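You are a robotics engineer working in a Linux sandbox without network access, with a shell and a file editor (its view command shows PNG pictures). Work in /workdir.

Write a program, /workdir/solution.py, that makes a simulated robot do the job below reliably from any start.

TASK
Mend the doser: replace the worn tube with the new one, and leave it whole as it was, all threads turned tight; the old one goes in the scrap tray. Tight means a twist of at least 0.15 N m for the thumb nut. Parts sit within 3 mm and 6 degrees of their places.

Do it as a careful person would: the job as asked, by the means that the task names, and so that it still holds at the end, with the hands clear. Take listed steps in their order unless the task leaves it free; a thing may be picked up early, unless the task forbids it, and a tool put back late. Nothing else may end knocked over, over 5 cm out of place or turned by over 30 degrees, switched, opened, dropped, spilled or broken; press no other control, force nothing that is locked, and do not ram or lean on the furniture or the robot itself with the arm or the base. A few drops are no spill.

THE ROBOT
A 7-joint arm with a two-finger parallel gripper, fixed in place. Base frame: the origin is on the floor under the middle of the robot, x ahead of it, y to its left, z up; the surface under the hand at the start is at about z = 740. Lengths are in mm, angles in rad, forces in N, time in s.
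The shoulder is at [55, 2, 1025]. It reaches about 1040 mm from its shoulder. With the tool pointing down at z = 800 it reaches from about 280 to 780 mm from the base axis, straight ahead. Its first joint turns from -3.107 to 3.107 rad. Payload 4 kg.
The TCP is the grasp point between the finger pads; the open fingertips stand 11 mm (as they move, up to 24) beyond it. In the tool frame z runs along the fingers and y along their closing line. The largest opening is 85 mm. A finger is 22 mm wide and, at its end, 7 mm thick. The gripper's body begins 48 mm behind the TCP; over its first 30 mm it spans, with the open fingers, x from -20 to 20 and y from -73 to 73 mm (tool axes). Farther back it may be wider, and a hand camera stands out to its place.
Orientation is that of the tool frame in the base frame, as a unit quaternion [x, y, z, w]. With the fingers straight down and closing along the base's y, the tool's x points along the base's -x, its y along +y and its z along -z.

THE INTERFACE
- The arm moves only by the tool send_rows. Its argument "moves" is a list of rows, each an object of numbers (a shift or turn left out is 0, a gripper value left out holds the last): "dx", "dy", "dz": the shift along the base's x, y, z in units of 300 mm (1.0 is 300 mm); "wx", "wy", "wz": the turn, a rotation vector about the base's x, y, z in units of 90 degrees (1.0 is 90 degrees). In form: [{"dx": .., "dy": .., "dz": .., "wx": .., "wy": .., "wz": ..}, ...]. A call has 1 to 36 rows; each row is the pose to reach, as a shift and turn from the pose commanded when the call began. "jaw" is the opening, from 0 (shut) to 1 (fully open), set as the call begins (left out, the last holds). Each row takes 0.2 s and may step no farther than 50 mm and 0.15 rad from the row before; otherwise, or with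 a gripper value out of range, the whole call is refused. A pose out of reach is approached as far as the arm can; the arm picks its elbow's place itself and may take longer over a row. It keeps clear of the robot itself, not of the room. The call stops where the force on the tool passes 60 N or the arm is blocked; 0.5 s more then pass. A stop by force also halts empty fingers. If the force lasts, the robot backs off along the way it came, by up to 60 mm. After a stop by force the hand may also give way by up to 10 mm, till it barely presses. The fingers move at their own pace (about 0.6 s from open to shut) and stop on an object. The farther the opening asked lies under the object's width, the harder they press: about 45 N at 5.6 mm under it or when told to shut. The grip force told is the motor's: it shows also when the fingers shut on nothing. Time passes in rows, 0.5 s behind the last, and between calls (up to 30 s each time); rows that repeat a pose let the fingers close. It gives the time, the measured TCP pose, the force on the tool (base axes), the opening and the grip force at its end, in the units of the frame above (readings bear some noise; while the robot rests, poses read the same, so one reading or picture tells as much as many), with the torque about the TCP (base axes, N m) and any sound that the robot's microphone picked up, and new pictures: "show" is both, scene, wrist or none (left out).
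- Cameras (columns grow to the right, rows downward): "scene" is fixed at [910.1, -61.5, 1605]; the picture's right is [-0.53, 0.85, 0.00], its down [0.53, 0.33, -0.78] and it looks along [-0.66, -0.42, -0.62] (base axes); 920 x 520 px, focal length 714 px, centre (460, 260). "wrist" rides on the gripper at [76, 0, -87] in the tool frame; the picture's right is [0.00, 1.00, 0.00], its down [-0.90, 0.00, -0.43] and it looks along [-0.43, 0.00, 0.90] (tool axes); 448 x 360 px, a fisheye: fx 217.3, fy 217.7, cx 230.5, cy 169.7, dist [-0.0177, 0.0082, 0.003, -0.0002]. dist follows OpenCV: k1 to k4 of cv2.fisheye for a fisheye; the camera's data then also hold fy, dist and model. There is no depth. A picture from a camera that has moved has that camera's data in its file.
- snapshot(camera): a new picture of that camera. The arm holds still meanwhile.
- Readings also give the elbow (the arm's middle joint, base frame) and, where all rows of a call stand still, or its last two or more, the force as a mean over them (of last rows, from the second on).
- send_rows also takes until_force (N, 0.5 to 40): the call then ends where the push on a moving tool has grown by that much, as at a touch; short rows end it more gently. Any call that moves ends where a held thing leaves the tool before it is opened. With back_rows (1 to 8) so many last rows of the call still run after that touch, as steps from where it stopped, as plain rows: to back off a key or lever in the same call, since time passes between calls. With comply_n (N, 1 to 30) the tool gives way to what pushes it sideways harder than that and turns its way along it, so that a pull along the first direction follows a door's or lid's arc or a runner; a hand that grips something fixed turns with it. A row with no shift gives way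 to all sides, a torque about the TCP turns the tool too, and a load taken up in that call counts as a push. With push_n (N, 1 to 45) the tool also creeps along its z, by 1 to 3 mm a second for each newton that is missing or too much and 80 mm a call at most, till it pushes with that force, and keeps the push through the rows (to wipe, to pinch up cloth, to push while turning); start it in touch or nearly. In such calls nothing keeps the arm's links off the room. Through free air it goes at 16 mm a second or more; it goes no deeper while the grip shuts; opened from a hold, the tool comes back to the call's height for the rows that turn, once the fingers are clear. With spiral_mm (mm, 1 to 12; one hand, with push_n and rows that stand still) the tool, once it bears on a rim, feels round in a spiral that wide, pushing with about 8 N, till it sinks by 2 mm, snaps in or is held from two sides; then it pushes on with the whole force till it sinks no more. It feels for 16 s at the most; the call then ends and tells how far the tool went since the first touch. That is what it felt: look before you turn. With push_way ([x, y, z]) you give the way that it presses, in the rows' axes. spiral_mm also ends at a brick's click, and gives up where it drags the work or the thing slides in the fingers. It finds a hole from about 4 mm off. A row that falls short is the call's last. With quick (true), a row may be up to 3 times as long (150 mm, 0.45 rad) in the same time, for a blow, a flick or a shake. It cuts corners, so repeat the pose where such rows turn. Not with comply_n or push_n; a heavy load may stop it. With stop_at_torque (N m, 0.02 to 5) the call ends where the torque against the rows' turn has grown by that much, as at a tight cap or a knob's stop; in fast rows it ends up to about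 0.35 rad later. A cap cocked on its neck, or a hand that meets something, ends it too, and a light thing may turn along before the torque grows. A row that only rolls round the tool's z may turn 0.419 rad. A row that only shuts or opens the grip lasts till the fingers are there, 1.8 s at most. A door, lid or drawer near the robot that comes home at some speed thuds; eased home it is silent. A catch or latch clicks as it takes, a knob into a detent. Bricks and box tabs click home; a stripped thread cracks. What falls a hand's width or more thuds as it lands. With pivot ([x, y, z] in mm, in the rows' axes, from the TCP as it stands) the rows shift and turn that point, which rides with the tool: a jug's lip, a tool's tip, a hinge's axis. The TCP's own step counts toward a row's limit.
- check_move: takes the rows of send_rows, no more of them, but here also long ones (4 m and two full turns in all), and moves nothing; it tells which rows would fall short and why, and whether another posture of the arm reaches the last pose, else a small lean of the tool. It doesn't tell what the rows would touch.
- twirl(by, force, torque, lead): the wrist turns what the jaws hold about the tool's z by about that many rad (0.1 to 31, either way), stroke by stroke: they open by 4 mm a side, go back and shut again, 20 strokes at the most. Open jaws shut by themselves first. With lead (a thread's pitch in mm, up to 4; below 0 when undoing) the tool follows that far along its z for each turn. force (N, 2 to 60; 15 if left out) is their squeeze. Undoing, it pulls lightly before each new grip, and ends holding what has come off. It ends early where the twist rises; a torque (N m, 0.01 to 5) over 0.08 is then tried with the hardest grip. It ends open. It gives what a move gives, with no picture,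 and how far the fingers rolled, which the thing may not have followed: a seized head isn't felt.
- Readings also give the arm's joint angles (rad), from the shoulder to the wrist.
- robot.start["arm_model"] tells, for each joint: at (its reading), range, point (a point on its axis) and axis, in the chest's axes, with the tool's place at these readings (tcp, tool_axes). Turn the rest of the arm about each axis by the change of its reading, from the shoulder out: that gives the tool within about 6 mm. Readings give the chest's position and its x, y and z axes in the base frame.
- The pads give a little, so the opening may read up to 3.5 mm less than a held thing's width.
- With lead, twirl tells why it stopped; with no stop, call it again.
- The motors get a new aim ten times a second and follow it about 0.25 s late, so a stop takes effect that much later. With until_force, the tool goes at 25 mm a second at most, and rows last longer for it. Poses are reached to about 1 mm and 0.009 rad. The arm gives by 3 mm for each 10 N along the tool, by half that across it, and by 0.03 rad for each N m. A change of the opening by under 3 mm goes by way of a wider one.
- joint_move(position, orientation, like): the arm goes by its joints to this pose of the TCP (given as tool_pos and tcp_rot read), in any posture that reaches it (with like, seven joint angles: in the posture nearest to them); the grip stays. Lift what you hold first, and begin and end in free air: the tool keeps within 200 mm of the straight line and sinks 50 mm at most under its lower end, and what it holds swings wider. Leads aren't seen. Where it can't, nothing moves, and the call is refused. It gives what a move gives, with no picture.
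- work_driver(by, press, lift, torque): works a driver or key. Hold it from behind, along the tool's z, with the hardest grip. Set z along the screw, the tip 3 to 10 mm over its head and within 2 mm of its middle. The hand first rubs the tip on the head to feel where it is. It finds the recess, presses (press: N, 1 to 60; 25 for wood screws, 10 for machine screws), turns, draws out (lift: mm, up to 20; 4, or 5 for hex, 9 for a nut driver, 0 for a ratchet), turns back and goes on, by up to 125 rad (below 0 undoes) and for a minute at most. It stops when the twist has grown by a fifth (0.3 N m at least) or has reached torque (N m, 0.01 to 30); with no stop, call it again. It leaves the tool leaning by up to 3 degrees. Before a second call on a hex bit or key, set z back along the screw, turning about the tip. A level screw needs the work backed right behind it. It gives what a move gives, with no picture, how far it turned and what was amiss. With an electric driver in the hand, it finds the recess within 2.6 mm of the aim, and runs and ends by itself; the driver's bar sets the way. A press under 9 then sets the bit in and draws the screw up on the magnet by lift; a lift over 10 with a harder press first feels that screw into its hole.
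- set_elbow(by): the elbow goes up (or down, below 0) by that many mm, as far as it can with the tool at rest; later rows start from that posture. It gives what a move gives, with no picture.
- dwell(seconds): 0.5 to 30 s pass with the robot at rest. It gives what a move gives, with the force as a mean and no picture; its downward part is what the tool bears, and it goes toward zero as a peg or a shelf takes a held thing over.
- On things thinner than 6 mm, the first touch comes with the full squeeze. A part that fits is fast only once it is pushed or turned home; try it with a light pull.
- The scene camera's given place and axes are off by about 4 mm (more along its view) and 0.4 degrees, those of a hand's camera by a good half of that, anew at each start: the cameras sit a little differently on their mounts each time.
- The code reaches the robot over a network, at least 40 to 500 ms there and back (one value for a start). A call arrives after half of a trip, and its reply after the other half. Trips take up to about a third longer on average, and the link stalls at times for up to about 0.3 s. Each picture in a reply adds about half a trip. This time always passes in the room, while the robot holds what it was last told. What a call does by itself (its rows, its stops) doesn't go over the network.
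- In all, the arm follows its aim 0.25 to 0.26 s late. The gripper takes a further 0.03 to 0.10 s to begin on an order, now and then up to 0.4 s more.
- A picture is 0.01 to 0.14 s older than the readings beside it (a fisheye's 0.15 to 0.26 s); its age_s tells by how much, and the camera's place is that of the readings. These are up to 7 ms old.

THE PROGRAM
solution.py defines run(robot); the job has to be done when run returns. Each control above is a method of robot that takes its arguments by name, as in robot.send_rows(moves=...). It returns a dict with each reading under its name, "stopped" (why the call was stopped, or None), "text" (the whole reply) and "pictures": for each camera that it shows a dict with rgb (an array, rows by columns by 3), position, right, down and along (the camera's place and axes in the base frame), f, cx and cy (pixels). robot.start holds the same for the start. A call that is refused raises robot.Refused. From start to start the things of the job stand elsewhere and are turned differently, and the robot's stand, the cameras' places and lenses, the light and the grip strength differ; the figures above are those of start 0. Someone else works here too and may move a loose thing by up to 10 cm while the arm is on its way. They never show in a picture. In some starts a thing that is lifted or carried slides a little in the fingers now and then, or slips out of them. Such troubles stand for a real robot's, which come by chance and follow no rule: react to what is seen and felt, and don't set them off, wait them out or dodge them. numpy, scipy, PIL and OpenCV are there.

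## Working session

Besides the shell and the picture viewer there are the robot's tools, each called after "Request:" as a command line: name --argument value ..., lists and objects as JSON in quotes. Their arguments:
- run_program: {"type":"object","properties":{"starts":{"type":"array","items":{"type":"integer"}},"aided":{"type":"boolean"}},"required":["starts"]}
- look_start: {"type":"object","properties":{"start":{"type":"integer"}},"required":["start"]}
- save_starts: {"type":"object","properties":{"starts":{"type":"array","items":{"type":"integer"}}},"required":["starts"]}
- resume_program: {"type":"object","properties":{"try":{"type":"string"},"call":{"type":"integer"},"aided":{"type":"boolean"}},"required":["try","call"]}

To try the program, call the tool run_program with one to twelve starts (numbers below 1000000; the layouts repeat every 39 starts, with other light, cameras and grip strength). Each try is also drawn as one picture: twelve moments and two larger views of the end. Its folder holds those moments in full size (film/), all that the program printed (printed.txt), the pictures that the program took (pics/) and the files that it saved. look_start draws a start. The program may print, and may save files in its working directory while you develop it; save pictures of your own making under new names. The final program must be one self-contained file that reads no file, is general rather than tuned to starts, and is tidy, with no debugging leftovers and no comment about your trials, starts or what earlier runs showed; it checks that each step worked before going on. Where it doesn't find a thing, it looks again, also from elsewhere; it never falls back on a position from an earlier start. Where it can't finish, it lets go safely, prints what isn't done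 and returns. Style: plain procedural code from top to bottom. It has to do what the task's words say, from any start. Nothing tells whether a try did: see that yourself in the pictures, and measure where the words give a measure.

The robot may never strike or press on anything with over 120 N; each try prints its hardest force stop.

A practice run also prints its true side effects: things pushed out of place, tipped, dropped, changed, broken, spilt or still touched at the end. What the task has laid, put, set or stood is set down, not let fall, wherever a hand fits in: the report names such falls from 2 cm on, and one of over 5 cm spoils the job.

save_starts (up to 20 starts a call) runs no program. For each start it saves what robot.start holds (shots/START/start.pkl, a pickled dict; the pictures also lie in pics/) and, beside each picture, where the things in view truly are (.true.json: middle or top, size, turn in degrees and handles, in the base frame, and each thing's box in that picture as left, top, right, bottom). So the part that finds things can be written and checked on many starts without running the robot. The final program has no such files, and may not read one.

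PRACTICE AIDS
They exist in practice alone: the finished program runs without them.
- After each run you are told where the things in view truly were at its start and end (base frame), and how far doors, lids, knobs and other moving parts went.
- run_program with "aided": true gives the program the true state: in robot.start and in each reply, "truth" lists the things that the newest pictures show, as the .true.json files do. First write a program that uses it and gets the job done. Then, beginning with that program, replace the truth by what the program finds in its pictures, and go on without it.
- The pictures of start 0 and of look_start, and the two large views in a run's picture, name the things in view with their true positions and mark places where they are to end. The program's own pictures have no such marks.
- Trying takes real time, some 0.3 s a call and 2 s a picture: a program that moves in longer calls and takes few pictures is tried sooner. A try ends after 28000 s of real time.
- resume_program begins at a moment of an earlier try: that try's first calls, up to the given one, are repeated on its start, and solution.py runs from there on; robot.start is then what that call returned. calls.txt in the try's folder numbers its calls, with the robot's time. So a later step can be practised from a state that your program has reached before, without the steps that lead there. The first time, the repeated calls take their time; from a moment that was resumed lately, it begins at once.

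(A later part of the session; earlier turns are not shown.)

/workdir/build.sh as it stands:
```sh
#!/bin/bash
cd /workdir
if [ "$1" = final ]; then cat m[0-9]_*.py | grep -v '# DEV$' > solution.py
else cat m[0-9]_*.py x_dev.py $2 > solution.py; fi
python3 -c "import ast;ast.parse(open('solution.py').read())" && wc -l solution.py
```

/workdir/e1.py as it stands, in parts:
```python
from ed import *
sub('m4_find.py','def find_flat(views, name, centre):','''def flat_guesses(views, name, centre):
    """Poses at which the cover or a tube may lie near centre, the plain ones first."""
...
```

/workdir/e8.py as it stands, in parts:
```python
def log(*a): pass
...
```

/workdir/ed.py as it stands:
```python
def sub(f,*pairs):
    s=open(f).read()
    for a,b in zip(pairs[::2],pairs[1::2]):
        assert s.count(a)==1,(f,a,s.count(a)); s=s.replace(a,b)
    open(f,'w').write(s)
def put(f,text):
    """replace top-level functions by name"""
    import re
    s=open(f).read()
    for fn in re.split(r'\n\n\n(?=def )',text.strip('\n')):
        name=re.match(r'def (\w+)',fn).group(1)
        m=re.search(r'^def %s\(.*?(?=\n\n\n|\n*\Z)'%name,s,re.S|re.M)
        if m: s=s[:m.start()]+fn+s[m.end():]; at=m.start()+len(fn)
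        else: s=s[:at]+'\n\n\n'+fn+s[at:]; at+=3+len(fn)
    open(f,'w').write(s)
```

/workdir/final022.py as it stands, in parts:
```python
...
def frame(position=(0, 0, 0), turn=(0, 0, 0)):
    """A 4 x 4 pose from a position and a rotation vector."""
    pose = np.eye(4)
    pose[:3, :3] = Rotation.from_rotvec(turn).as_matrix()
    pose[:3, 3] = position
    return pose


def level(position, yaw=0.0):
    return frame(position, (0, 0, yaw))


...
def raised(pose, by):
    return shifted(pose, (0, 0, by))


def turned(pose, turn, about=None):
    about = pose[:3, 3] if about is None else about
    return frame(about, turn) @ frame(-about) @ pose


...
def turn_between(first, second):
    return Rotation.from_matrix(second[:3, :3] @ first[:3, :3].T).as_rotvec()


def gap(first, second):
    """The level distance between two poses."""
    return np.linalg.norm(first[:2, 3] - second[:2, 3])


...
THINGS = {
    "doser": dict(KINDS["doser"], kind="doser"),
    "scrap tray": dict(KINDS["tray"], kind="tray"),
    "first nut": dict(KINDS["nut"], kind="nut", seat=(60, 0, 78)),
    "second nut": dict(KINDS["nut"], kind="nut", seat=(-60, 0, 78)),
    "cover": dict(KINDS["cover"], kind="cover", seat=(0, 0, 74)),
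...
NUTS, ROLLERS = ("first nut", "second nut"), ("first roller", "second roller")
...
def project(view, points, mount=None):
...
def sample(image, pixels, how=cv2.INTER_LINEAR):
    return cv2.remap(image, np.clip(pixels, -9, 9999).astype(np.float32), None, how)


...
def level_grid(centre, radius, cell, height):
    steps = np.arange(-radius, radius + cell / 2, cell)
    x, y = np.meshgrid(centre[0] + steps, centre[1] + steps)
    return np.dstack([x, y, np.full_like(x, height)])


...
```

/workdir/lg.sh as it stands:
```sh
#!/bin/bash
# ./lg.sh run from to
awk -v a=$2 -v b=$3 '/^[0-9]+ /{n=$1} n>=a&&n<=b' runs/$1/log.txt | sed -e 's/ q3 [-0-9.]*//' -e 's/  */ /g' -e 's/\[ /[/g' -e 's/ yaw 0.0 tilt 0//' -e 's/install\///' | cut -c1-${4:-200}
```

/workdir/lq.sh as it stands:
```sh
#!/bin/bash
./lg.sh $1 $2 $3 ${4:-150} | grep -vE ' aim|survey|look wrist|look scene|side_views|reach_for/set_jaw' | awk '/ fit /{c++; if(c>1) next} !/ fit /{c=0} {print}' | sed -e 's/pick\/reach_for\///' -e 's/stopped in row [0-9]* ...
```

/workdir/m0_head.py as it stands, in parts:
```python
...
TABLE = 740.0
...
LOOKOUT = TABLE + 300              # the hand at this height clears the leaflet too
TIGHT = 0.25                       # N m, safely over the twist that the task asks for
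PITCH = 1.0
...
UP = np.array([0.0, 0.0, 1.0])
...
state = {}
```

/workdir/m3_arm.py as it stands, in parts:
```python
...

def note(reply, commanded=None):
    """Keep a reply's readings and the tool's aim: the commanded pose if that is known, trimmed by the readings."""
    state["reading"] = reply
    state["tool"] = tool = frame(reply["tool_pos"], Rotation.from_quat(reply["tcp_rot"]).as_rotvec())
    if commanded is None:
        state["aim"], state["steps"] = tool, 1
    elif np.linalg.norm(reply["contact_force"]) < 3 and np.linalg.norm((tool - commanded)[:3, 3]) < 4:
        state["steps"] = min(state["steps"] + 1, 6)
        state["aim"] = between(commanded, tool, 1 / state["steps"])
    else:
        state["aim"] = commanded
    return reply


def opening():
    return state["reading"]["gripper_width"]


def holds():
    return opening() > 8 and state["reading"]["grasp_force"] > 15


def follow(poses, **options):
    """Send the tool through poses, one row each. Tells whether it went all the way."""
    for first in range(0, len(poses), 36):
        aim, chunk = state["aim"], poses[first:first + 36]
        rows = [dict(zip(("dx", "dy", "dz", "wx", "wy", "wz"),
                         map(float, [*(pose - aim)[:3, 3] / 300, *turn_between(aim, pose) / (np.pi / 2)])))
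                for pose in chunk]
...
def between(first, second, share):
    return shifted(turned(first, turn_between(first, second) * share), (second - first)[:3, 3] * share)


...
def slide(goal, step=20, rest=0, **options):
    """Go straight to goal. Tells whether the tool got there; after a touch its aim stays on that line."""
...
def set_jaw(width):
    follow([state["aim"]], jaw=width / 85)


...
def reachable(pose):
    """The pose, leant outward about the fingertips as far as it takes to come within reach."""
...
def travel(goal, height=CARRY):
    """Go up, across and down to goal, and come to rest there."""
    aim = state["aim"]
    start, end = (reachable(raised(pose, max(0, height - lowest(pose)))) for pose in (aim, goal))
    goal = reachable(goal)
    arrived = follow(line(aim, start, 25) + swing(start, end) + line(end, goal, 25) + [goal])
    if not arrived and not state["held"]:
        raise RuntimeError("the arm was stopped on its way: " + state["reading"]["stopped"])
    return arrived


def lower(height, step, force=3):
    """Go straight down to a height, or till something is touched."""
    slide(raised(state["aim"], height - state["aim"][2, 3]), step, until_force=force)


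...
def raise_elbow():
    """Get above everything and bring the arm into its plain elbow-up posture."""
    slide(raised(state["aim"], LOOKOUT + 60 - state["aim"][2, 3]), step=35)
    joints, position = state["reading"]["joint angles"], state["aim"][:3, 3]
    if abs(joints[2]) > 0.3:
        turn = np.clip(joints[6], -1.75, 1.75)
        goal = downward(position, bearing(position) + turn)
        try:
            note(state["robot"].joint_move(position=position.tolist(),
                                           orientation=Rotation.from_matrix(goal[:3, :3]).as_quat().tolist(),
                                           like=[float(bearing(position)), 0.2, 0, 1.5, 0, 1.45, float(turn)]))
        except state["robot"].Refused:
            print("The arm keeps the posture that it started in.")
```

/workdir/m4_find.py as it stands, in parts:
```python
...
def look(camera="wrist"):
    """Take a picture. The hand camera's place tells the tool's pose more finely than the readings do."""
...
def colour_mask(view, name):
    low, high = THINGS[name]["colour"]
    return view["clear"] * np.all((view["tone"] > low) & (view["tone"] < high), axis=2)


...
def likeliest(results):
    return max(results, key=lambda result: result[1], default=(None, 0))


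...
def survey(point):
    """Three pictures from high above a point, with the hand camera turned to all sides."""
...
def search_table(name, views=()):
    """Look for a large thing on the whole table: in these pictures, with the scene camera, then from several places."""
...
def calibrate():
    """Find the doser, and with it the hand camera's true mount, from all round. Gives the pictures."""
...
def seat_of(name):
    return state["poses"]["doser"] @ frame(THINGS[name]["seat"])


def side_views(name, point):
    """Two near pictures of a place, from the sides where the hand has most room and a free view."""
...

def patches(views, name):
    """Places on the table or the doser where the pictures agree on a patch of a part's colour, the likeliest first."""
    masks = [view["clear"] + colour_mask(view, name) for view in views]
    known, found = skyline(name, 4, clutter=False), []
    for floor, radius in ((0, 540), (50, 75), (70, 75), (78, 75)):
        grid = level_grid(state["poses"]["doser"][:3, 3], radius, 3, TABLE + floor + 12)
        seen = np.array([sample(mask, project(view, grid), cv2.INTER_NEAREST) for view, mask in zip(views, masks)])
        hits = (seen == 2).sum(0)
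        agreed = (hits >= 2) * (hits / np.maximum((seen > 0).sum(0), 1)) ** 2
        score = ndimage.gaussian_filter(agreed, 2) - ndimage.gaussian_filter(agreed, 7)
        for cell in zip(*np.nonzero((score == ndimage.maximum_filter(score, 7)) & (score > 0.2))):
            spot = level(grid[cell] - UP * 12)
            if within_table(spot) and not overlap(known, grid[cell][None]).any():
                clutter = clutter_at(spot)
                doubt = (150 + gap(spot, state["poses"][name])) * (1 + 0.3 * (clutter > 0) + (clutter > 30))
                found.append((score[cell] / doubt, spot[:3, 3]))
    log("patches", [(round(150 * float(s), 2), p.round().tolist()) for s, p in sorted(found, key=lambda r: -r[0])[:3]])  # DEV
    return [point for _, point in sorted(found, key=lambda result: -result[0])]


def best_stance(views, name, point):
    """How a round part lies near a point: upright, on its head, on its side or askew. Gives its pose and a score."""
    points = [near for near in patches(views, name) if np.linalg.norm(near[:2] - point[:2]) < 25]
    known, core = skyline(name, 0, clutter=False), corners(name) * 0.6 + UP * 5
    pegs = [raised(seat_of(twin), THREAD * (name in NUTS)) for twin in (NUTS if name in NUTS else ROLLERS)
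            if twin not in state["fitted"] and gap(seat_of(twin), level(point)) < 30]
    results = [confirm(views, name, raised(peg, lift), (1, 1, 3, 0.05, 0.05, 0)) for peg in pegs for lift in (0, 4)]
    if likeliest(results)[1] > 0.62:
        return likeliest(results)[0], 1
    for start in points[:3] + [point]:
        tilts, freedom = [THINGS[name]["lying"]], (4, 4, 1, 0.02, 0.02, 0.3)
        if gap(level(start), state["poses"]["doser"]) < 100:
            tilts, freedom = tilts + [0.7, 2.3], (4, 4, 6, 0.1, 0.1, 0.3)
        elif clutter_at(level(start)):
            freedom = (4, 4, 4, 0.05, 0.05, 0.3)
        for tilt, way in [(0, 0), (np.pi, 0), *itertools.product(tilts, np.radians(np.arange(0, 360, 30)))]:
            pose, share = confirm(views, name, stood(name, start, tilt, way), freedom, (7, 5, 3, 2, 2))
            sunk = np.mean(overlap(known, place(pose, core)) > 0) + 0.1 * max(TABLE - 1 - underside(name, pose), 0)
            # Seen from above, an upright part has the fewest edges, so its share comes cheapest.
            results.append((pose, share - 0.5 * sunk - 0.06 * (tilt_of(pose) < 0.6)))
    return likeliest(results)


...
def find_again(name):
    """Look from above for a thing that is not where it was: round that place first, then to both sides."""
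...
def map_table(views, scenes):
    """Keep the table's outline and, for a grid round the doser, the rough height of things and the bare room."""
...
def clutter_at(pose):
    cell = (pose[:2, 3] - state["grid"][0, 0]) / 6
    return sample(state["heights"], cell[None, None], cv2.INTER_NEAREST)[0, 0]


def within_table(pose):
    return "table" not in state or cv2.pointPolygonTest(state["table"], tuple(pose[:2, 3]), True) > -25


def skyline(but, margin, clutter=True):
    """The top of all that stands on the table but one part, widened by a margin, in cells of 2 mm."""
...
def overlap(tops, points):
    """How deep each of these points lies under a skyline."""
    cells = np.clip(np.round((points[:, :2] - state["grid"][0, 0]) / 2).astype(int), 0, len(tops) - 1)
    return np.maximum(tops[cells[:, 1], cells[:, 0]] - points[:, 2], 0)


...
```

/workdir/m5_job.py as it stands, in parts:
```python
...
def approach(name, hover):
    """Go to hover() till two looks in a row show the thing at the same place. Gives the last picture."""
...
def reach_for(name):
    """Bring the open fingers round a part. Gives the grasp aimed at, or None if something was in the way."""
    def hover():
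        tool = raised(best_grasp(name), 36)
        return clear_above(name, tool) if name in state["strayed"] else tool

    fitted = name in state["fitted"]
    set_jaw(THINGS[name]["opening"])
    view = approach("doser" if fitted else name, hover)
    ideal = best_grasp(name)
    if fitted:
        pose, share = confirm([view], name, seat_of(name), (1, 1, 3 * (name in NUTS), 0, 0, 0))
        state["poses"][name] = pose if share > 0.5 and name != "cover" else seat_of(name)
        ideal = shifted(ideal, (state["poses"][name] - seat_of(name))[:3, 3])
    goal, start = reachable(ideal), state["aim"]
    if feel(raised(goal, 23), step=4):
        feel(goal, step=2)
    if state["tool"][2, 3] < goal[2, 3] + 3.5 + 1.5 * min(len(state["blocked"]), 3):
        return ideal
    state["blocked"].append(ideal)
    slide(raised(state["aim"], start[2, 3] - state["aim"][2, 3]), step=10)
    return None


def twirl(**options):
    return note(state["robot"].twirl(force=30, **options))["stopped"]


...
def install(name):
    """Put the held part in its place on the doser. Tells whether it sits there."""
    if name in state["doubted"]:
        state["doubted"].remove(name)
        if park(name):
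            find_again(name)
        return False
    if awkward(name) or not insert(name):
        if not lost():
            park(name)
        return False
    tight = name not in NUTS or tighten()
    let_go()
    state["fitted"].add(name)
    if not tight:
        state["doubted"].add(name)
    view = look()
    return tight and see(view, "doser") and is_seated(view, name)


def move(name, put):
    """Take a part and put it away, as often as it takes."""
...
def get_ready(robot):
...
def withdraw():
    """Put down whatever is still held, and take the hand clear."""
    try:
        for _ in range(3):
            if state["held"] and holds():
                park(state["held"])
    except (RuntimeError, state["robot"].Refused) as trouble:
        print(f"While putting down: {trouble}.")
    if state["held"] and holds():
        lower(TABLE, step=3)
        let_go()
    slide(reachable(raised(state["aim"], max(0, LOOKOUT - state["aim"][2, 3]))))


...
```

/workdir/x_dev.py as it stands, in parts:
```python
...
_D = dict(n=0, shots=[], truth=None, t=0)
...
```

View /workdir/v/a.png

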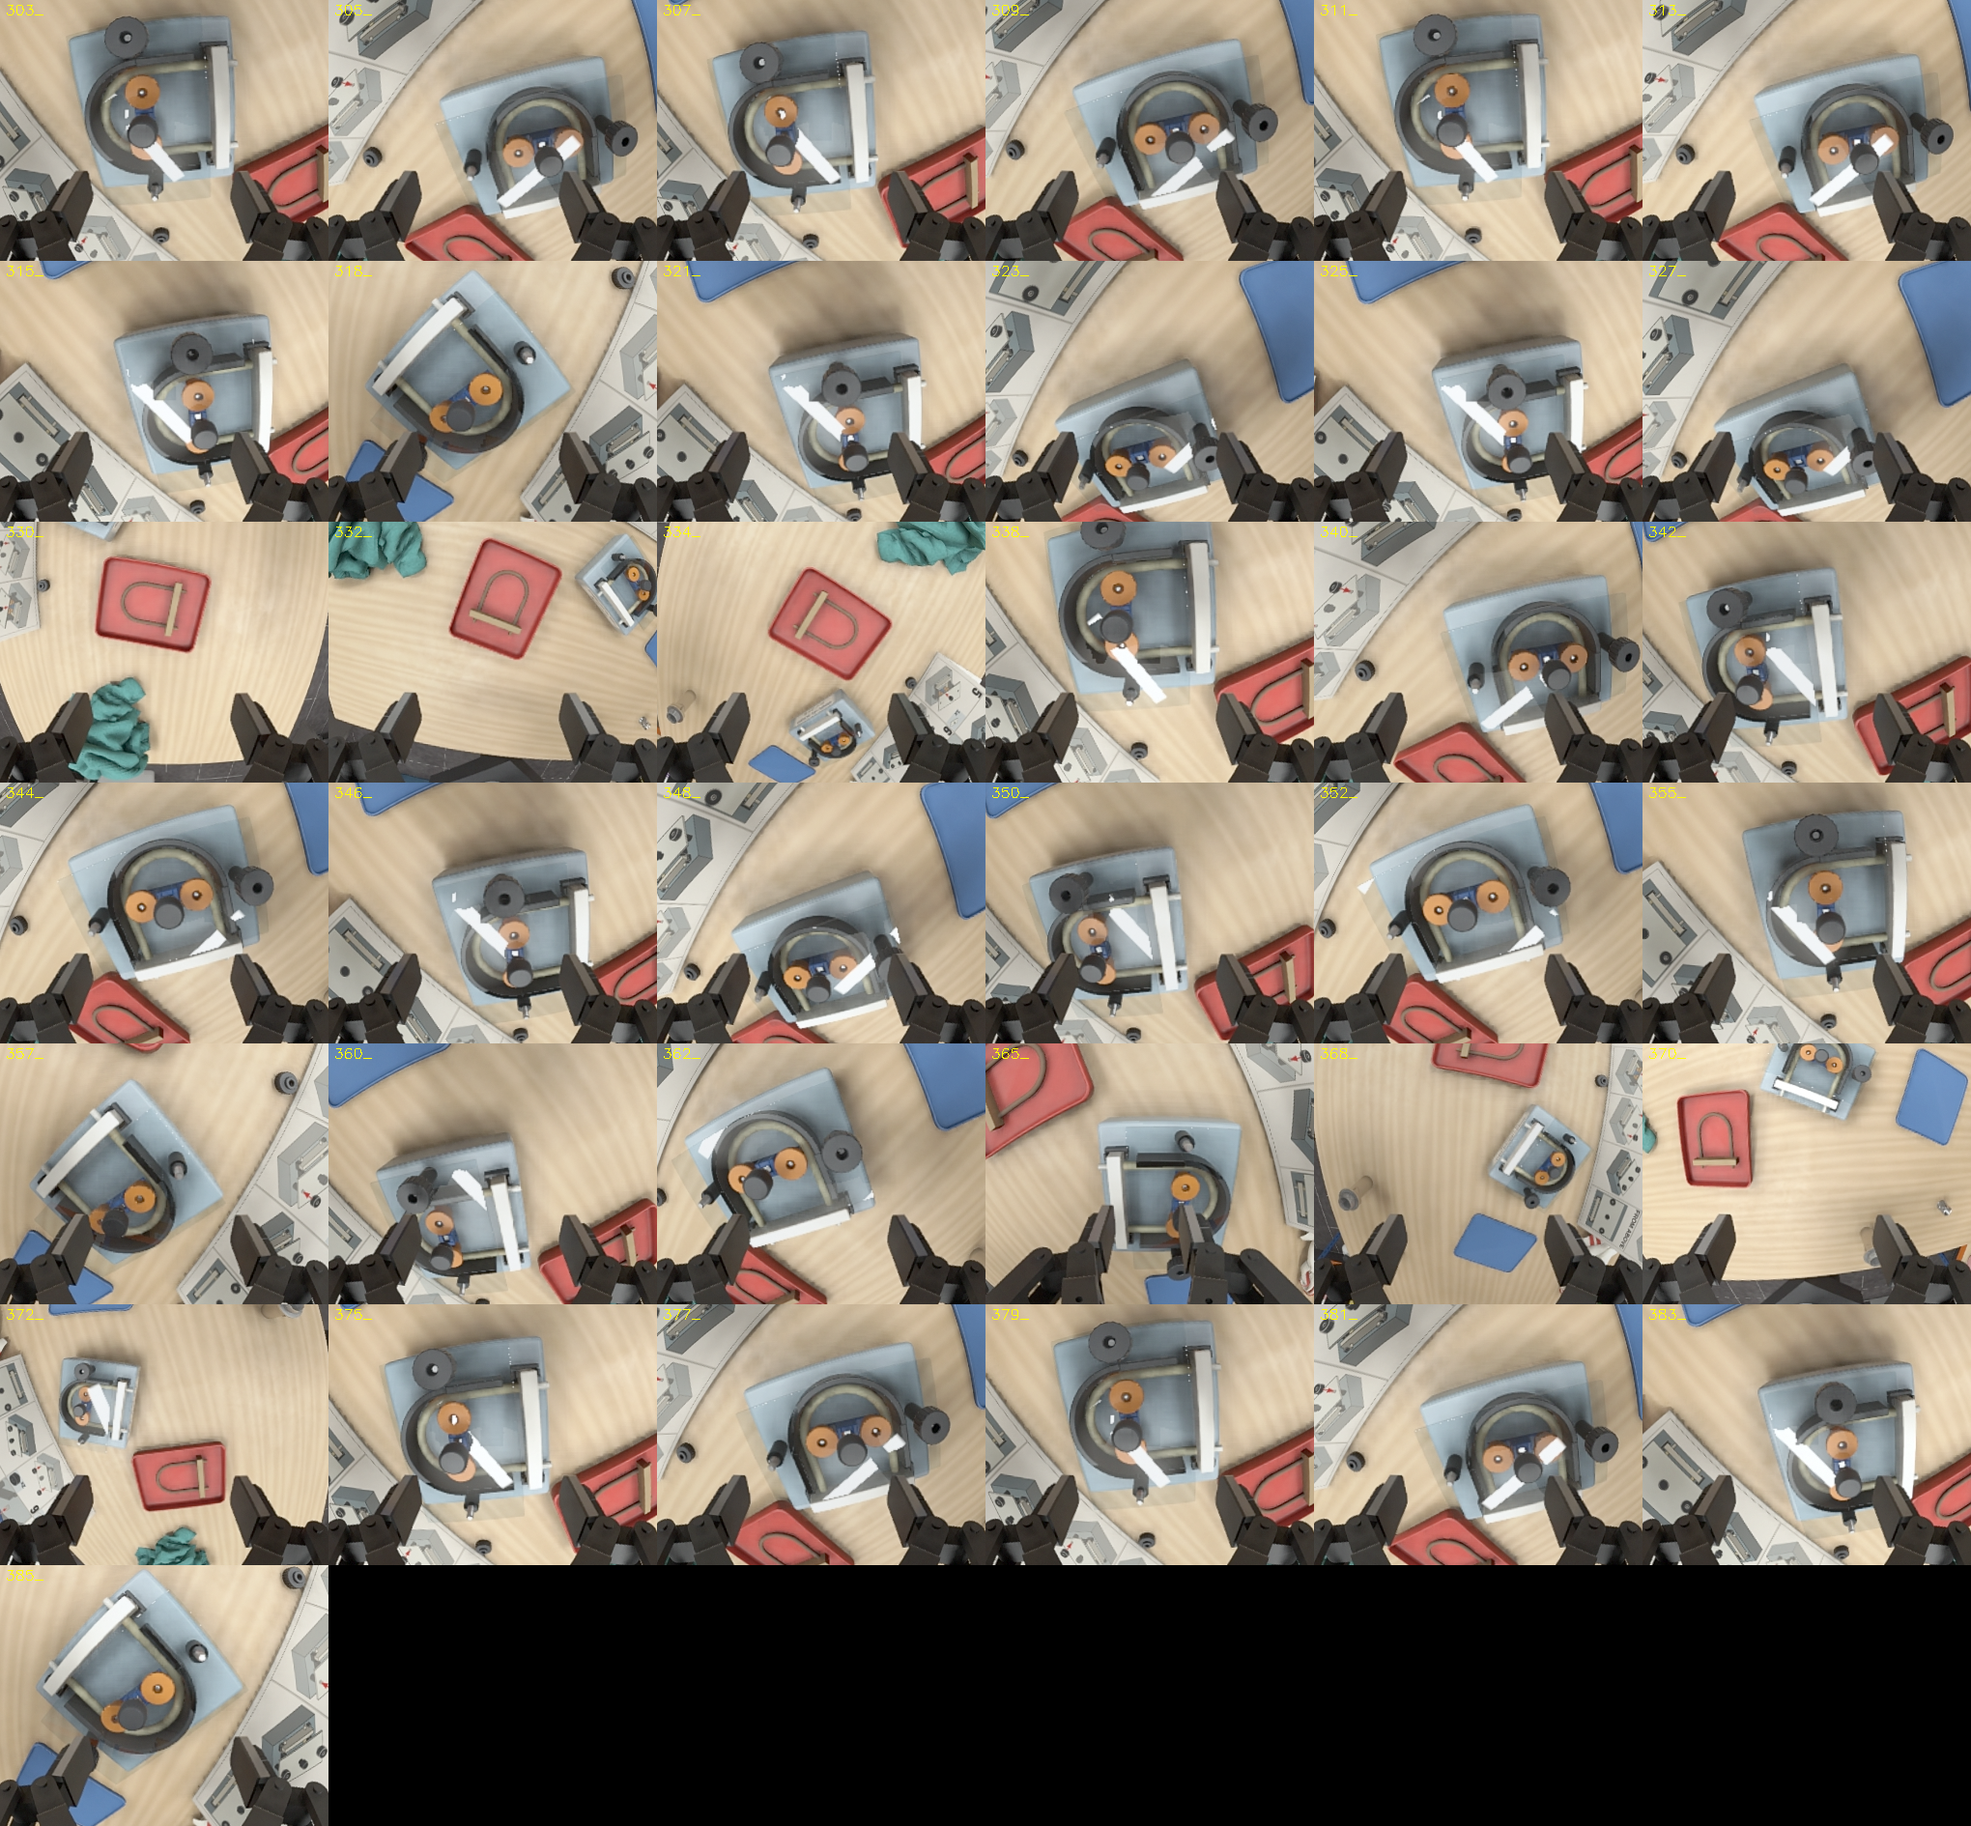

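```bash
cd /workdir && cat > t.py <<'E'
from ed import *
put('m4_find.py','''
def patches(views, name):
    """Places on the table or the doser where the pictures agree on a patch of a part's colour, each with a score."""
    masks = [view["clear"] + colour_mask(view, name) for view in views]
    known, found = skyline(name, 4, clutter=False), []
    for floor, radius in ((0, 540), (50, 75), (70, 75), (78, 75)):
        grid = level_grid(state["poses"]["doser"][:3, 3], radius, 3, TABLE + floor + 12)
        seen = np.array([sample(mask, project(view, grid), cv2.INTER_NEAREST) for view, mask in zip(views, masks)])
        hits = (seen == 2).sum(0)
        agreed = (hits >= 2) * (hits / np.maximum((seen > 0).sum(0), 1)) ** 2
        score = ndimage.gaussian_filter(agreed, 2) - ndimage.gaussian_filter(agreed, 7)
        for cell in zip(*np.nonzero((score == ndimage.maximum_filter(score, 7)) & (score > 0.2))):
            spot = level(grid[cell] - UP * 12)
            if within_table(spot) and not overlap(known, grid[cell][None]).any():
                clutter = clutter_at(spot)
                doubt = (150 + gap(spot, state["poses"][name])) * (1 + 0.3 * (clutter > 0) + (clutter > 30))
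                found.append((spot[:3, 3], score[cell] / doubt))
    log("patches", len(found), [(round(150 * float(s), 2), p.round().tolist()) for p, s in sorted(found, key=lambda r: -r[1])[:3]])  # DEV
    return sorted(found, key=lambda result: -result[1])


def find_round(name, centres):
    """The pose of a stray nut or roller, or None. The longer the search lasts, the poorer a view of it will do."""
    def visits(point, radius):
        return sum(np.linalg.norm(point - old) < radius for old in visited)

    visited, results = [], []
    for centre, enough in zip(centres, (0.62, 0.56, 0.5)):
        found = patches(survey(centre) + [look("scene")], name)
        for _ in range(6):
            point, _ = likeliest((point, score * 0.6 ** visits(point, 110)) for point, score in found
                                 if not visits(point, 12))
            if point is not None and likeliest(results)[1] < 0.68:
                visited.append(point)
                results.append(best_stance(side_views(name, point), name, point))
        if likeliest(results)[1] > enough:
            return likeliest(results)[0]
    return None
''')
sub('m4_find.py','[near for near in patches(views, name)','[near for near, _ in patches(views, name)')
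E
python3 t.py; cat > r.py <<'E'
def _run(robot):
    get_ready(robot); state["fitted"] = {"first nut", "cover", *ROLLERS, "new tube"}
    raise_elbow(); first = look("scene"); views = calibrate(); map_table(views, [first, look("scene")])
    state["poses"]["scrap tray"] = search_table("scrap tray", views)
    state["poses"]["second nut"] = seat_of("second nut")
    log('== STEP 11 second nut install after call',_D['n']); pickle.dump((11, {k: v for k, v in state.items() if k not in ('robot', 'reading')}), open('state_%d.pkl' % _D['n'], 'wb'))
    find_again("second nut"); move("second nut", install); withdraw()
_D['limit']=1000
E
./build.sh dev r.py
```

```text
1529 solution.py
```

Request:
resume_program --try "022_start384" --call 252 --aided true

```text
start 384: the program ran to its end; ended at 1233 s after 11 calls; force stops 1, the hardest at 60 N; side effects: dp cover is still touched; picture: runs/028_start384/film.png
truly, at the start (base frame, mm): doser middle [447.0, -572.0, 784.0], turned -170.0 degrees; new tube middle [241.0, -685.0, 754.0], turned -159.0 degrees; rotor middle [448.0, -580.0, 800.0], turned -170.0 degrees; pump cover middle [448.0, -580.0, 826.0], turned -170.0 degrees; roller middle [469.0, -577.0, 802.0], turned -170.0 degrees; roller middle [428.0, -584.0, 802.0], turned -170.0 degrees; thumb nut middle [507.0, -570.0, 827.0], turned -170.0 degrees; thumb nut middle [389.0, -591.0, 827.0], turned -170.0 degrees; worn tube middle [445.0, -564.0, 800.0], turned -170.0 degrees; scrap top [538.0, -350.0, 744.0], turned -146.0 degrees; scrap tray middle [538.0, -350.0, 752.0], turned -146.0 degrees; teal t-shirt middle [823.0, -212.0, 784.0], its own corners (two of the hem, then the upper outer ends) [[751.0, -151.0, 743.0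], [843.0, -206.0, 742.0], [675.0, -246.0, 752.0], [817.0, -121.0, 741.0]], the middle of its top edge [879.0, -312.0, 745.0], 12% lying open
truly, at the end (base frame, mm): doser middle [406.0, -591.0, 784.0], turned -179.0 degrees; new tube middle [406.0, -582.0, 800.0], turned -179.0 degrees; rotor middle [407.0, -600.0, 800.0], turned 177.0 degrees; pump cover middle [407.0, -599.0, 826.0], turned -179.0 degrees; roller middle [428.0, -601.0, 802.0], turned -180.0 degrees; roller middle [386.0, -599.0, 802.0], turned -161.0 degrees; thumb nut middle [347.0, -601.0, 827.0], turned 163.0 degrees; worn tube middle [538.0, -349.0, 754.0], turned -146.0 degrees; scrap top [538.0, -350.0, 744.0], turned -146.0 degrees; blue spares tray middle [241.0, -684.0, 744.0], turned -159.0 degrees; scrap tray middle [538.0, -350.0, 752.0], turned -146.0 degrees; pump barrel middle [148.0, -361.0, 791.0], turned -128.0 degrees; doser leaflet middle [646.0, -705.0, 873.0], turned -137.0 degrees; glass cloth middle [368.0, -943.0, 767.0], its own corners [[311.0, -947.0, 741.0], [256.0, -1014.0, 746.0], [373.0, -987.0, 741.0], [412.0, -822.0, 751.0]], 17% lying open
e 552, in travel
    raise RuntimeError("the arm was stopped on its way: " + state["reading"]["stopped"])
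RuntimeError: the arm was stopped on its way: stopped in row 5: the force on the tool passed its limit at 60 N (the readings are from after the stop); the commanded pose is now the measured one
```

```bash
cd /workdir; ./lq.sh 028_start384 15 200 170 | head -90
```

```text
(no output)
```

```bash
cd /workdir && cut -c1-200 runs/028_start384/log.txt | head -30; for d in runs/0{15,16,19,20,21}_*; do head -1 $d/log.txt | cut -d' ' -f4-6,14-; done | awk '{printf "%s | ",$0}' | cut -c1-2500
```

```text
1 raise_elbow t1173 [518.4, -560.9, 887.0] F [ 0 -1 -1] w 39.9 q3 -0.2 q7 1.1  ['out of reach, approached as far as the arm can: row 1 (row 1: joint 4 at its end (1 is at the shoulder); short by 30.0 
2 look scene
3 calibrate/search_table/look scene
     fit doser 0.75 [ 406.7 -598.3  740. ] d [1.8 1.  0. ] [0. 0. 1.]  err [-0.3  1.7  0. ] yaw 4.0 tilt 0
4 calibrate/survey/set_jaw t1202 [518.4, -560.9, 887.0] F [0 0 0] w 85.2 q3 -0.2 q7 1.1  
5 calibrate/survey/travel t1206 [344.8, -494.7, 824.9] F [0 0 0] w 85.2 q3 -0.3 q7 1.5  
6 calibrate/survey/look wrist
     aim [  1.    1.4 215.1] [-1.  2.  2.]
7 calibrate/survey/travel t1211 [346.2, -492.9, 827.3] F [0 0 0] w 85.2 q3 0.1 q7 0.1  
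8 calibrate/survey/look wrist
     aim [ -1.4  -0.3 212.7] [-3.  2. -2.]
9 calibrate/survey/travel t1216 [345.8, -494.0, 828.8] F [0 0 0] w 85.2 q3 0.5 q7 -1.4  
10 calibrate/survey/look wrist
     aim [ -1.1   0.8 211.4] [ 5. -4. -3.]
     fit doser 0.64 [ 405.9 -602.4  740. ] d [-0.8 -1.   0. ] [0.  0.  0.9]  err [-1.1 -2.4  0. ] yaw 3.9 tilt 0
     fit doser 0.65 [ 410.7 -601.8  740. ] d [ 0. -0.  0.] [0.  0.  0.7]  err [ 3.7 -1.8  0. ] yaw 3.7 tilt 0
     fit doser 0.66 [ 408.2 -597.8  740. ] d [-1.3  0.8  0. ] [0.  0.  1.1]  err [1.2 2.2 0. ] yaw 4.1 tilt 0
11 calibrate/travel t1233 [362.2, -529.6, 808.4] F [-1  4  5] w 79.2 q3 0.5 q7 -1.4 stopped in row 5: the force on the tool passed its limit at 60 N (the readings are from after the stop); the command
Traceback (most recent call last):
  File "solution.py", line 1517, in run
    else: _run(_Proxy(robot))
          ~~~~^^^^^^^^^^^^^^^
  File "solution.py", line 1524, in _run
    raise_elbow(); first = look("scene"); views = calibrate(); map_table(views, [first, look("scene")])
                                                  ~~~~~~~~~^^
  File "solution.py", line 711, in calibrate
    travel(downward(doser[:3, 3] + UP * height, bearing(doser[:3, 3]) + turn))
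    ~~~~~~^^^^^^^^^^^^^^^^^^^^^^^^^^^^^^^^^^^^^^^^^^^^^^^^^^^^^^^^^^^^^^^^^^^^
  File "solution.py", line 552, in travel
    raise RuntimeError("the arm was stopped on its way: " + state["reading"]["stopped"])
[-188.5, -400.1, 1100.6] 0.4 q7 -0.9   | [425.5, 194.3, 1100.7] -0.7 q7 2.5   | [455.7, -100.5, 1099.0] 0.6 q7 -2.7   | [5.3, -376.4, 1100.5] 85.3 q3 0.0 q7 -1.4   | [-190.7, -323.0, 1100.8] q3 0.0 q7 -0.9   | [248.6, 387.0, 1100.1] 85.2 q3 -0.0 q7 2.0   | [29.5, 375.5, 1099.9] -0.0 q7 1.5   | [176.2, 423.9, 1100.3] 0.0 q7 1.8   | [276.0, -329.8, 1100.7] 0.0 q7 -2.1   | [444.2, -312.3, 1099.7] 0.4 q7 -2.3   | [376.7, -291.0, 1100.6] 0.2 q7 -2.3   | [163.6, -430.1, 1100.4] 85.1 q3 0.0 q7 -1.8   | [472.9, -267.1, 1099.9] 0.5 q7 -2.4   | [118.5, -413.1, 1099.7] 85.0 q3 0.0 q7 -1.7   | [489.4, -219.5, 1099.8] 0.7 q7 -2.4   | [206.7, -421.2, 1099.8] 0.0 q7 -1.9   | [68.6, 413.7, 1100.8] -0.0 q7 1.6   | [93.9, -448.9, 1099.8] 85.1 q3 0.0 q7 -1.6   | [46.0, -373.4, 1100.0] 0.0 q7 -1.5   | [326.3, -323.9, 1098.0] 0.0 q7 -2.2   | [316.1, -334.2, 1100.4] 0.4 q7 -2.1   | [454.6, 64.1, 1101.4] -1.1 q7 2.6   | [346.5, 301.8, 1100.0] 84.9 q3 -0.1 q7 2.3   | [254.5, 392.3, 1100.8] 85.0 q3 -0.0 q7 2.0   | [-36.6, -374.2, 1100.9] 0.0 q7 -1.3   | [148.5, -451.6, 1097.9] 0.0 q7 -1.7   | [295.8, -351.4, 1100.2] 0.0 q7 -2.2   | [148.7, -484.0, 1100.5] 0.3 q7 -1.6   | [-115.3, -445.0, 1099.8] 0.0 q7 -1.2   | [454.4, 67.9, 1100.7] -1.1 q7 2.6   | [-41.0, -373.9, 1100.0] 0.0 q7 -1.3   | [-139.7, -436.5, 1101.0] 85.2 q3 0.0 q7 -1.1   | [-48.4, -373.6, 1100.5] 0.0 q7 -1.3   | [467.6, -281.5, 1100.5] 85.1 q3 0.5 q7 -2.4   | [414.4, -309.0, 1100.2] 0.4 q7 -2.3   | [221.8, -402.6, 1100.1] 0.4 q7 -1.9   | [311.1, -338.6, 1100.6] 85.3 q3 0.0 q7 -2.2   | [157.0, -399.0, 1100.1] 85.2 q3 0.0 q7 -1.8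   | [343.1, -335.8, 1100.3] 84.9 q3 0.0 q7 -2.3   | [459.4, -26.5, 1102.0] 85.3 q3 1.3 q7 2.4   | 
```

```bash
cd /workdir && head -1 runs/028_start384/log.txt | cut -c90-600; grep -l "out of reach" runs/0{15,16,19,20,21}_*/log.txt; cat runs/0{15,16,19,20,21}_*/log.txt | grep "out of reach" | cut -c1-260 | head -5; cat runs/0{15,16,19,20,21}_*/log.txt | grep -oE "\[['\"][a-z][^:]*:" | sort | uniq -c; cat > t.py <<'E'
from ed import *
put('m3_arm.py','''
def note(reply, commanded=None):
    """Keep a reply's readings and the tool's aim. Tells whether the tool got to the commanded pose.

    If it did, that pose is the aim, trimmed by the readings; if not, the measured pose is.
    """
    state["reading"] = reply
    state["tool"] = tool = frame(reply["tool_pos"], Rotation.from_quat(reply["tcp_rot"]).as_rotvec())
    force = np.linalg.norm(reply["contact_force"])
    if commanded is None or reply["stopped"] or np.linalg.norm((tool - commanded)[:3, 3]) > 4 + 0.4 * force:
        state["aim"], state["steps"] = tool, 1
        return False
    state["steps"] = min(state["steps"] + (force < 3), 6)
    state["aim"] = between(commanded, tool, (force < 3) / state["steps"])
    return True


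def follow(poses, **options):
    """Send the tool through poses, one row each. Tells whether it went all the way."""
    for first in range(0, len(poses), 36):
        aim, chunk = state["aim"], poses[first:first + 36]
        rows = [dict(zip(("dx", "dy", "dz", "wx", "wy", "wz"),
                         map(float, [*(pose - aim)[:3, 3] / 300, *turn_between(aim, pose) / (np.pi / 2)])))
                for pose in chunk]
        if not note(state["robot"].send_rows(moves=rows, **options), chunk[-1]):
            return False
    return True
''')
E
grep -n "note(" m*.py; cat runs/0{19,20,21}_*/log.txt | grep "  aim" | sed 's/[][]/ /g' | awk '{d=sqrt($2*$2+$3*$3+$4*$4); h[int(d)]++} END{for(k in h) printf "%s:%s ",k,h[k]}'
```

```text
each, approached as far as the arm can: row 1 (row 1: joint 4 at its end (1 is at the shoulder); short by 30.0 mm and 0.0 rad)']
runs/015_start206/log.txt
runs/020_start301/log.txt
runs/020_start302/log.txt
runs/020_start304/log.txt
runs/020_start313/log.txt
runs/021_start319/log.txt
88 pick/reach_for/approach/travel t557 [979.3, -83.6, 864.5] F [-1 -1  0] w 32.1 q3 0.1 q7 -0.0  ['out of reach, approached as far as the arm can: row 19 (row 19: joint 4 at its end (1 is at the shoulder); short by 30.0 mm and 0.035 rad)', 'heard: thud']
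223 pick/reach_for t958 [45.5, -830.0, 1013.4] F [1 1 1] w 40.5 q3 0.6 q7 0.0  ['out of reach, approached as far as the arm can: row 20 (row 20: joint 4 at its end (1 is at the shoulder); short by 10.0 mm and 0.0 rad)']
231 pick/reach_for t978 [38.5, -829.5, 1023.7] F [0 0 0] w 40.5 q3 0.6 q7 0.0  ['out of reach, approached as far as the arm can: row 21 (row 21: joint 4 at its end (1 is at the shoulder); short by 10.0 mm and 0.0 rad)']
240 pick/reach_for t1000 [39.4, -831.6, 1023.2] F [0 1 0] w 40.5 q3 0.5 q7 0.0  ['out of reach, approached as far as the arm can: row 21 (row 21: joint 4 at its end (1 is at the shoulder); short by 11.0 mm and 0.0 rad)']
249 pick/reach_for t1022 [39.4, -832.6, 1023.5] F [0 0 0] w 40.5 q3 0.5 q7 0.0  ['out of reach, approached as far as the arm can: row 21 (row 21: joint 4 at its end (1 is at the shoulder); short by 10.0 mm and 0.0 rad)']
      1 ["held"] or pick(name)) and not lost() and put(name):
    423 ['fingers rolled:
     35 ['heard:
     25 ['out of reach, approached as far as the arm can:
m3_arm.py:4:def note(reply, commanded=None):
m3_arm.py:34:        if note(reply, None if reply["stopped"] else chunk[-1])["stopped"]:
m3_arm.py:148:            note(state["robot"].joint_move(position=position.tolist(),
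m5_job.py:129:    return note(state["robot"].twirl(force=30, **options))["stopped"]
m5_job.py:413:    note(robot.start)
0:1506 1:705 2:118 3:20 4:6 8:1 10:1 11:1 18:1 19:1 20:1 21:3 22:3 23:2 24:2 25:2 26:1 27:1 28:2 29:1 30:1 31:2 32:1 35:3 38:2 39:1 41:1 42:2 43:2 44:1 46:2 47:1 49:2 50:1 51:1 52:1 53:1 54:1 55:2 56:1 57:1 58:1 59:2 60:1 61:1 63:2 64:1 65:1 66:1 67:1 68:2 70:1 71:2 72:1 73:1 74:1 75:1 76:2 77:1 79:1 80:1 81:1 82:2 83:1 84:1 85:1 86:2 88:1 89:1 90:2 92:1 93:2 95:2 96:1 97:1 98:1 99:1 100:1 101:2 102:1 105:2 106:1 107:1 108:1 109:1 110:1 112:1 113:2 114:1 115:1 117:1 118:1 119:1 120:1 122:2 123:2 125:1 127:2 129:1 130:1 131:1 133:2 135:1 136:1 137:1 138:1 139:1 140:2 143:2 146:2 147:1 148:1 149:1 150:1 151:2 152:1 153:2 155:1 156:1 157:1 158:1 159:1 160:1 162:2 164:1 165:1 166:1 167:1 168:1 169:1 170:1 217:1 232:1 255:1 263:1 265:1 278:1 
```

```bash
cd /workdir && cat >> t.py <<'E'
sub('m3_arm.py','''    force = np.linalg.norm(reply["contact_force"])
    if commanded is None or reply["stopped"] or np.linalg.norm((tool - commanded)[:3, 3]) > 4 + 0.4 * force:
''','''    force = np.linalg.norm(reply["contact_force"])
    if (commanded is None or reply["stopped"] or "out of reach" in reply["text"]
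            or np.linalg.norm((tool - commanded)[:3, 3]) > 8 + 0.4 * force):
''','''    if not arrived and not state["held"]:
''','''    if state["reading"]["stopped"] and not state["held"]:
''','''    """Go up, across and down to goal, and come to rest there."""''','''    """Go up, across and down to goal, and come to rest there. Tells whether the tool got there."""''',
'''    slide(raised(state["aim"], LOOKOUT + 60 - state["aim"][2, 3]), step=35)
''','''    rise(LOOKOUT + 60, step=35)
''','def lower(height, step, force=3):','''def rise(height, step):
    """Go straight up to a height, leaning the tool if the reach runs out."""
    slide(reachable(raised(state["aim"], max(0, height - state["aim"][2, 3]))), step)


def lower(height, step, force=3):''')
sub('m5_job.py','''    return note(state["robot"].twirl(force=30, **options))["stopped"]''','''    """Turn the gripped nut for a minute or so. Gives the reason if the turning ended early."""
    note(state["robot"].twirl(force=30, **options))
    return state["reading"]["stopped"]''',
'''    slide(raised(state["aim"], start[2, 3] - state["aim"][2, 3]), step=10)
''','''    rise(start[2, 3], step=10)
''','''    slide(reachable(raised(state["aim"], max(0, LOOKOUT - state["aim"][2, 3]))))''','''    rise(LOOKOUT, step=20)''',
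'''    view = approach("doser" if fitted else name, hover)
''','''    view = approach("doser" if fitted else name, hover)
    if view is None:
        return None
''')
put('m5_job.py','''
def tighten(name):
    """Run the held nut down its thread. Tells whether it then withstands a slow test twist."""
    for _ in range(5):
        if twirl(by=31, lead=PITCH, torque=TIGHT):
            set_jaw(0)
            if abs(opening() - THINGS[name]["width"]) > 4:
                break
            axis = state["aim"][:3, 2]
            gave = follow([turned(state["aim"], axis * 0.006 * k) for k in range(1, 37)], stop_at_torque=0.8 * TIGHT)
            log("TWIST", state["reading"]["torque"])  # DEV
            if not gave:
                return True
    return False
''')
sub('m5_job.py','or tighten()','or tighten(name)')
E
python3 t.py; sed -i 's/    raise_elbow(); first/    rise(900,20); first/' r.py; ./build.sh dev r.py
```

```text
1542 solution.py
```

Request:
resume_program --try "022_start384" --call 252 --aided true

```text
start 384: the program ran to its end; ended at 1591 s after 88 calls; force stops 0; side effects: none; picture: runs/029_start384/film.png
truly, at the start (base frame, mm): doser middle [447.0, -572.0, 784.0], turned -170.0 degrees; new tube middle [241.0, -685.0, 754.0], turned -159.0 degrees; rotor middle [448.0, -580.0, 800.0], turned -170.0 degrees; pump cover middle [448.0, -580.0, 826.0], turned -170.0 degrees; roller middle [469.0, -577.0, 802.0], turned -170.0 degrees; roller middle [428.0, -584.0, 802.0], turned -170.0 degrees; thumb nut middle [507.0, -570.0, 827.0], turned -170.0 degrees; thumb nut middle [389.0, -591.0, 827.0], turned -170.0 degrees; worn tube middle [445.0, -564.0, 800.0], turned -170.0 degrees; scrap top [538.0, -350.0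, 744.0], turned -146.0 degrees; scrap tray middle [538.0, -350.0, 752.0], turned -146.0 degrees; teal t-shirt middle [823.0, -212.0, 784.0], its own corners (two of the hem, then the upper outer ends) [[751.0, -151.0, 743.0], [843.0, -206.0, 742.0], [675.0, -246.0, 752.0], [817.0, -121.0, 741.0]], the middle of its top edge [879.0, -312.0, 745.0], 12% lying open
truly, at the end (base frame, mm): doser middle [407.0, -591.0, 784.0], turned -179.0 degrees; new tube middle [407.0, -583.0, 800.0], turned -179.0 degrees; rotor middle [407.0, -600.0, 800.0], turned 177.0 degrees; pump cover middle [408.0, -599.0, 826.0], turned -179.0 degrees; roller middle [428.0, -601.0, 802.0], turned -180.0 degrees; roller middle [387.0, -599.0, 802.0], turned -161.0 degrees; thumb nut middle [467.0, -599.0, 827.0], turned -83.0 degrees; thumb nut middle [347.0, -601.0, 827.0], turned 163.0 degrees; worn tube middle [538.0, -349.0, 754.0], turned -146.0 degrees; scrap top [538.0, -350.0, 744.0], turned -146.0 degrees; doser leaflet middle [646.0, -705.0, 873.0], turned -137.0 degrees; blue spares tray middle [241.0, -684.0, 744.0], turned -159.0 degrees; scrap tray middle [538.0, -350.0, 752.0], turned -146.0 degrees
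```

```bash
cd /workdir; ./lq.sh 029_start384 15 200 150 | head -80
```

```text
15 calibrate/travel t1239 [404.4, -603.3, 875.1] F [2 -1 0] w 85.1 q7 1.7 
calibrated [2.3955 2.4461 0.6606 -0.0015 -0.001 -0.0023] [0.75 0.71 0.75 0.69 0.72 0.73]
== STEP 11 second nut install after call 18
 TRUTH [('thumb nut', [528.0, -533.0, 749.0], 54.0, 180), ('thumb nut', [347.0, -601.0, 827.0], 163.0, 0)]
 TRUTH [('thumb nut', [528.0, -533.0, 749.0], 54.0, 180), ('thumb nut', [347.0, -601.0, 827.0], 163.0, 0)]
patches 35 [(0.38, [453.0, -594.0, 810.0]), (0.36, [423.0, -624.0, 810.0]), (0.33, [417.0, -618.0, 818.0])]
patches 17 [(0.37, [450.0, -600.0, 810.0]), (0.36, [411.0, -630.0, 818.0]), (0.35, [408.0, -564.0, 810.0])]
 STANCE 0.38 [461. -593. 825.] tilt 95 err [105.5 8. -2.4]
patches 15 [(0.46, [423.0, -585.0, 818.0]), (0.42, [429.0, -579.0, 810.0]), (0.4, [492.0, -558.0, 740.0])]
 STANCE 0.40 [419. -638. 826.] tilt 90 err [65.3 -31.2 -1.1]
patches 10 [(0.23, [450.0, -525.0, 790.0]), (0.2, [528.0, -534.0, 740.0]), (0.13, [582.0, -711.0, 740.0])]
 STANCE 0.89 [529. -534. 758.] tilt 179 err [1.3 -0.6 0.3] yaw 0.0 tilt 180
== STEP 11 second nut install after call 40
42 approach/travel t1314 [523.8, -535.2, 815.0] F [0 1 0] w 40.4 q7 1.3 
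 fit second nut 0.88 [529.4 -533.7 758.3] d [0.1 -0.2 0. ] [0. 0. 1.] err [1.5 -0.8 0.3] yaw 0.0 tilt 180
44 feel t1317 [522.4, -534.7, 792.3] F [0 0 1] w 40.4 q7 1.3 
45 feel t1320 [522.9, -533.5, 769.5] F [0 0 -1] w 40.4 q7 1.3 
46 pick/set_jaw t1322 [522.9, -533.6, 769.8] F [0 0 1] w 24.2 q7 1.3 
47 pick/lift/draw_up t1324 [522.9, -534.6, 783.3] F [0 0 -1] w 24.2 q7 1.3 
spot cover [294. -396.] spare 23
spot second nut [204. -510.] spare 27
48 stand_up/touch_down/travel t1329 [195.6, -509.1, 879.9] F [-1 0 0] w 24.2 q7 1.5 
49 stand_up/touch_down/feel t1334 [198.0, -509.6, 781.4] F [0 0 0] w 24.2 q7 1.6 
50 stand_up/touch_down/feel t1337 [196.7, -508.4, 770.2] F [-1 0 0] w 24.2 q7 1.6 !force 
51 stand_up/touch_down/feel t1339 [196.8, -508.5, 770.2] F [0 0 0] w 24.2 q7 1.6 !force 
52 stand_up/set_jaw t1340 [196.8, -507.3, 770.2] F [0 0 -1] w 34.6 q7 1.6 
53 stand_up t1343 [187.6, -514.1, 766.2] F [0 0 0] w 34.6 q7 2.4 
54 stand_up/set_jaw t1344 [187.8, -514.0, 766.3] F [0 0 2] w 23.9 q7 2.4 
55 stand_up/touch_down/travel t1348 [221.9, -505.8, 783.0] F [0 0 0] w 23.9 q7 1.2 
56 stand_up/touch_down/feel t1350 [221.8, -505.4, 780.5] F [-1 0 1] w 23.9 q7 1.2 
57 stand_up/touch_down/feel t1354 [221.7, -504.8, 767.1] F [0 0 0] w 23.9 q7 1.1 !force 
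58 stand_up/touch_down/feel t1356 [221.2, -505.8, 767.0] F [0 0 0] w 23.9 q7 1.1 !force 
59 stand_up/set_jaw t1357 [221.3, -505.1, 767.1] F [0 0 0] w 34.4 q7 1.1 
60 stand_up t1361 [186.5, -515.5, 766.5] F [0 0 0] w 34.4 q7 2.3 
61 stand_up/set_jaw t1362 [186.3, -515.2, 767.0] F [0 0 0] w 24.1 q7 2.3 
62 stand_up/touch_down/travel t1366 [217.2, -506.8, 782.1] F [0 0 -1] w 24.1 q7 1.1 
63 stand_up/touch_down/feel t1368 [216.1, -506.0, 778.8] F [-1 0 0] w 24.1 q7 1.1 
64 stand_up/touch_down/feel t1371 [217.9, -506.7, 768.3] F [1 1 0] w 24.1 q7 1.1 !force 
65 stand_up/touch_down/feel t1373 [217.8, -506.7, 768.3] F [1 0 0] w 24.1 q7 1.1 !force 
66 stand_up/let_go/set_jaw t1375 [216.6, -506.8, 768.4] F [0 1 0] w 40.3 q7 1.1 
67 stand_up/let_go t1376 [216.1, -506.3, 798.3] F [-1 0 1] w 40.3 q7 1.1 
69 approach/travel t1384 [202.1, -510.5, 801.5] F [-1 0 -1] w 40.3 q7 0.4 
 fit second nut 0.89 [203.8 -510.6 740. ] d [0.3 -0.5 0. ] [0. 0. 0.1] err [0.8 -0.6 0. ]
71 feel t1386 [205.5, -509.5, 790.6] F [0 0 0] w 40.3 q7 0.4 
72 feel t1389 [203.9, -510.4, 768.1] F [0 1 0] w 40.3 q7 0.5 
73 pick/set_jaw t1391 [204.0, -510.6, 768.5] F [0 0 0] w 24.4 q7 0.5 
 fit second nut 0.95 [204.6 -510.4 739.8] d [-0.1 0.2 0. ] [-0. -0. 0.] err [0.6 -0.4 -0.2] yaw 0.0 tilt 2
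75 pick/lift/draw_up t1393 [204.0, -510.2, 781.6] F [0 0 0] w 24.4 q7 0.4 
76 insert/approach/travel t1399 [466.5, -597.8, 870.5] F [0 0 -1] w 24.4 q7 1.8 
 fit doser 0.69 [407.3 -600.1 740. ] d [-0.2 -0. 0. ] [0. 0. 0.2] err [0.3 -0.1 0. ] yaw 4.0 tilt 0
78 insert t1401 [467.1, -598.0, 860.8] F [-1 0 -1] w 24.4 q7 1.8 
79 insert/ease_home/lower t1404 [466.3, -598.3, 852.2] F [1 -1 -1] w 24.4 q7 1.8 !force 
INSERT second nut 0 -0.4
80 tighten/twirl t1469 [466.7, -597.7, 850.0] F [-1 0 0] w 37.4 q7 -2.7 ['fingers rolled: 17.104', 'strokes: 6']
81 tighten/twirl t1529 [466.6, -598.3, 848.1] F [0 0 0] w 37.4 q7 -2.7 ['fingers rolled: 12.566', 'strokes: 5']
82 tighten/twirl t1582 [466.8, -599.0, 847.4] F [0 0 0] w 37.3 q7 -0.7 the twist at the wrist rose to the torque asked for ['fingers rolled: 8.29', 's
83 tighten/set_jaw t1583 [466.8, -599.0, 847.4] F [0 1 2] w 24.1 q7 -0.7 
84 tighten t1585 [466.8, -599.0, 847.4] F [1 0 0] w 24.1 q7 -0.7 !the torque grew by the amount asked; the commanded pose is now the 
TWIST [-0.11, -0.03, 0.03]
85 let_go/set_jaw t1586 [466.8, -599.0, 847.2] F [0 0 0] w 40.6 q7 -0.7 
86 let_go t1588 [467.7, -600.2, 877.6] F [0 0 -1] w 40.6 q7 -0.7 
 fit doser 0.75 [407.7 -599.9 740. ] d [0.4 0.2 0. ] [0. 0. -0.1] err [0.7 0.1 0. ] yaw 3.9 tilt 0
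88 withdraw/rise t1591 [463.4, -594.5, 1041.4] F [0 0 -1] w 40.6 q7 -0.7 
real 465
```

```bash
cd /workdir; ./build.sh dev
```

```text
1534 solution.py
```

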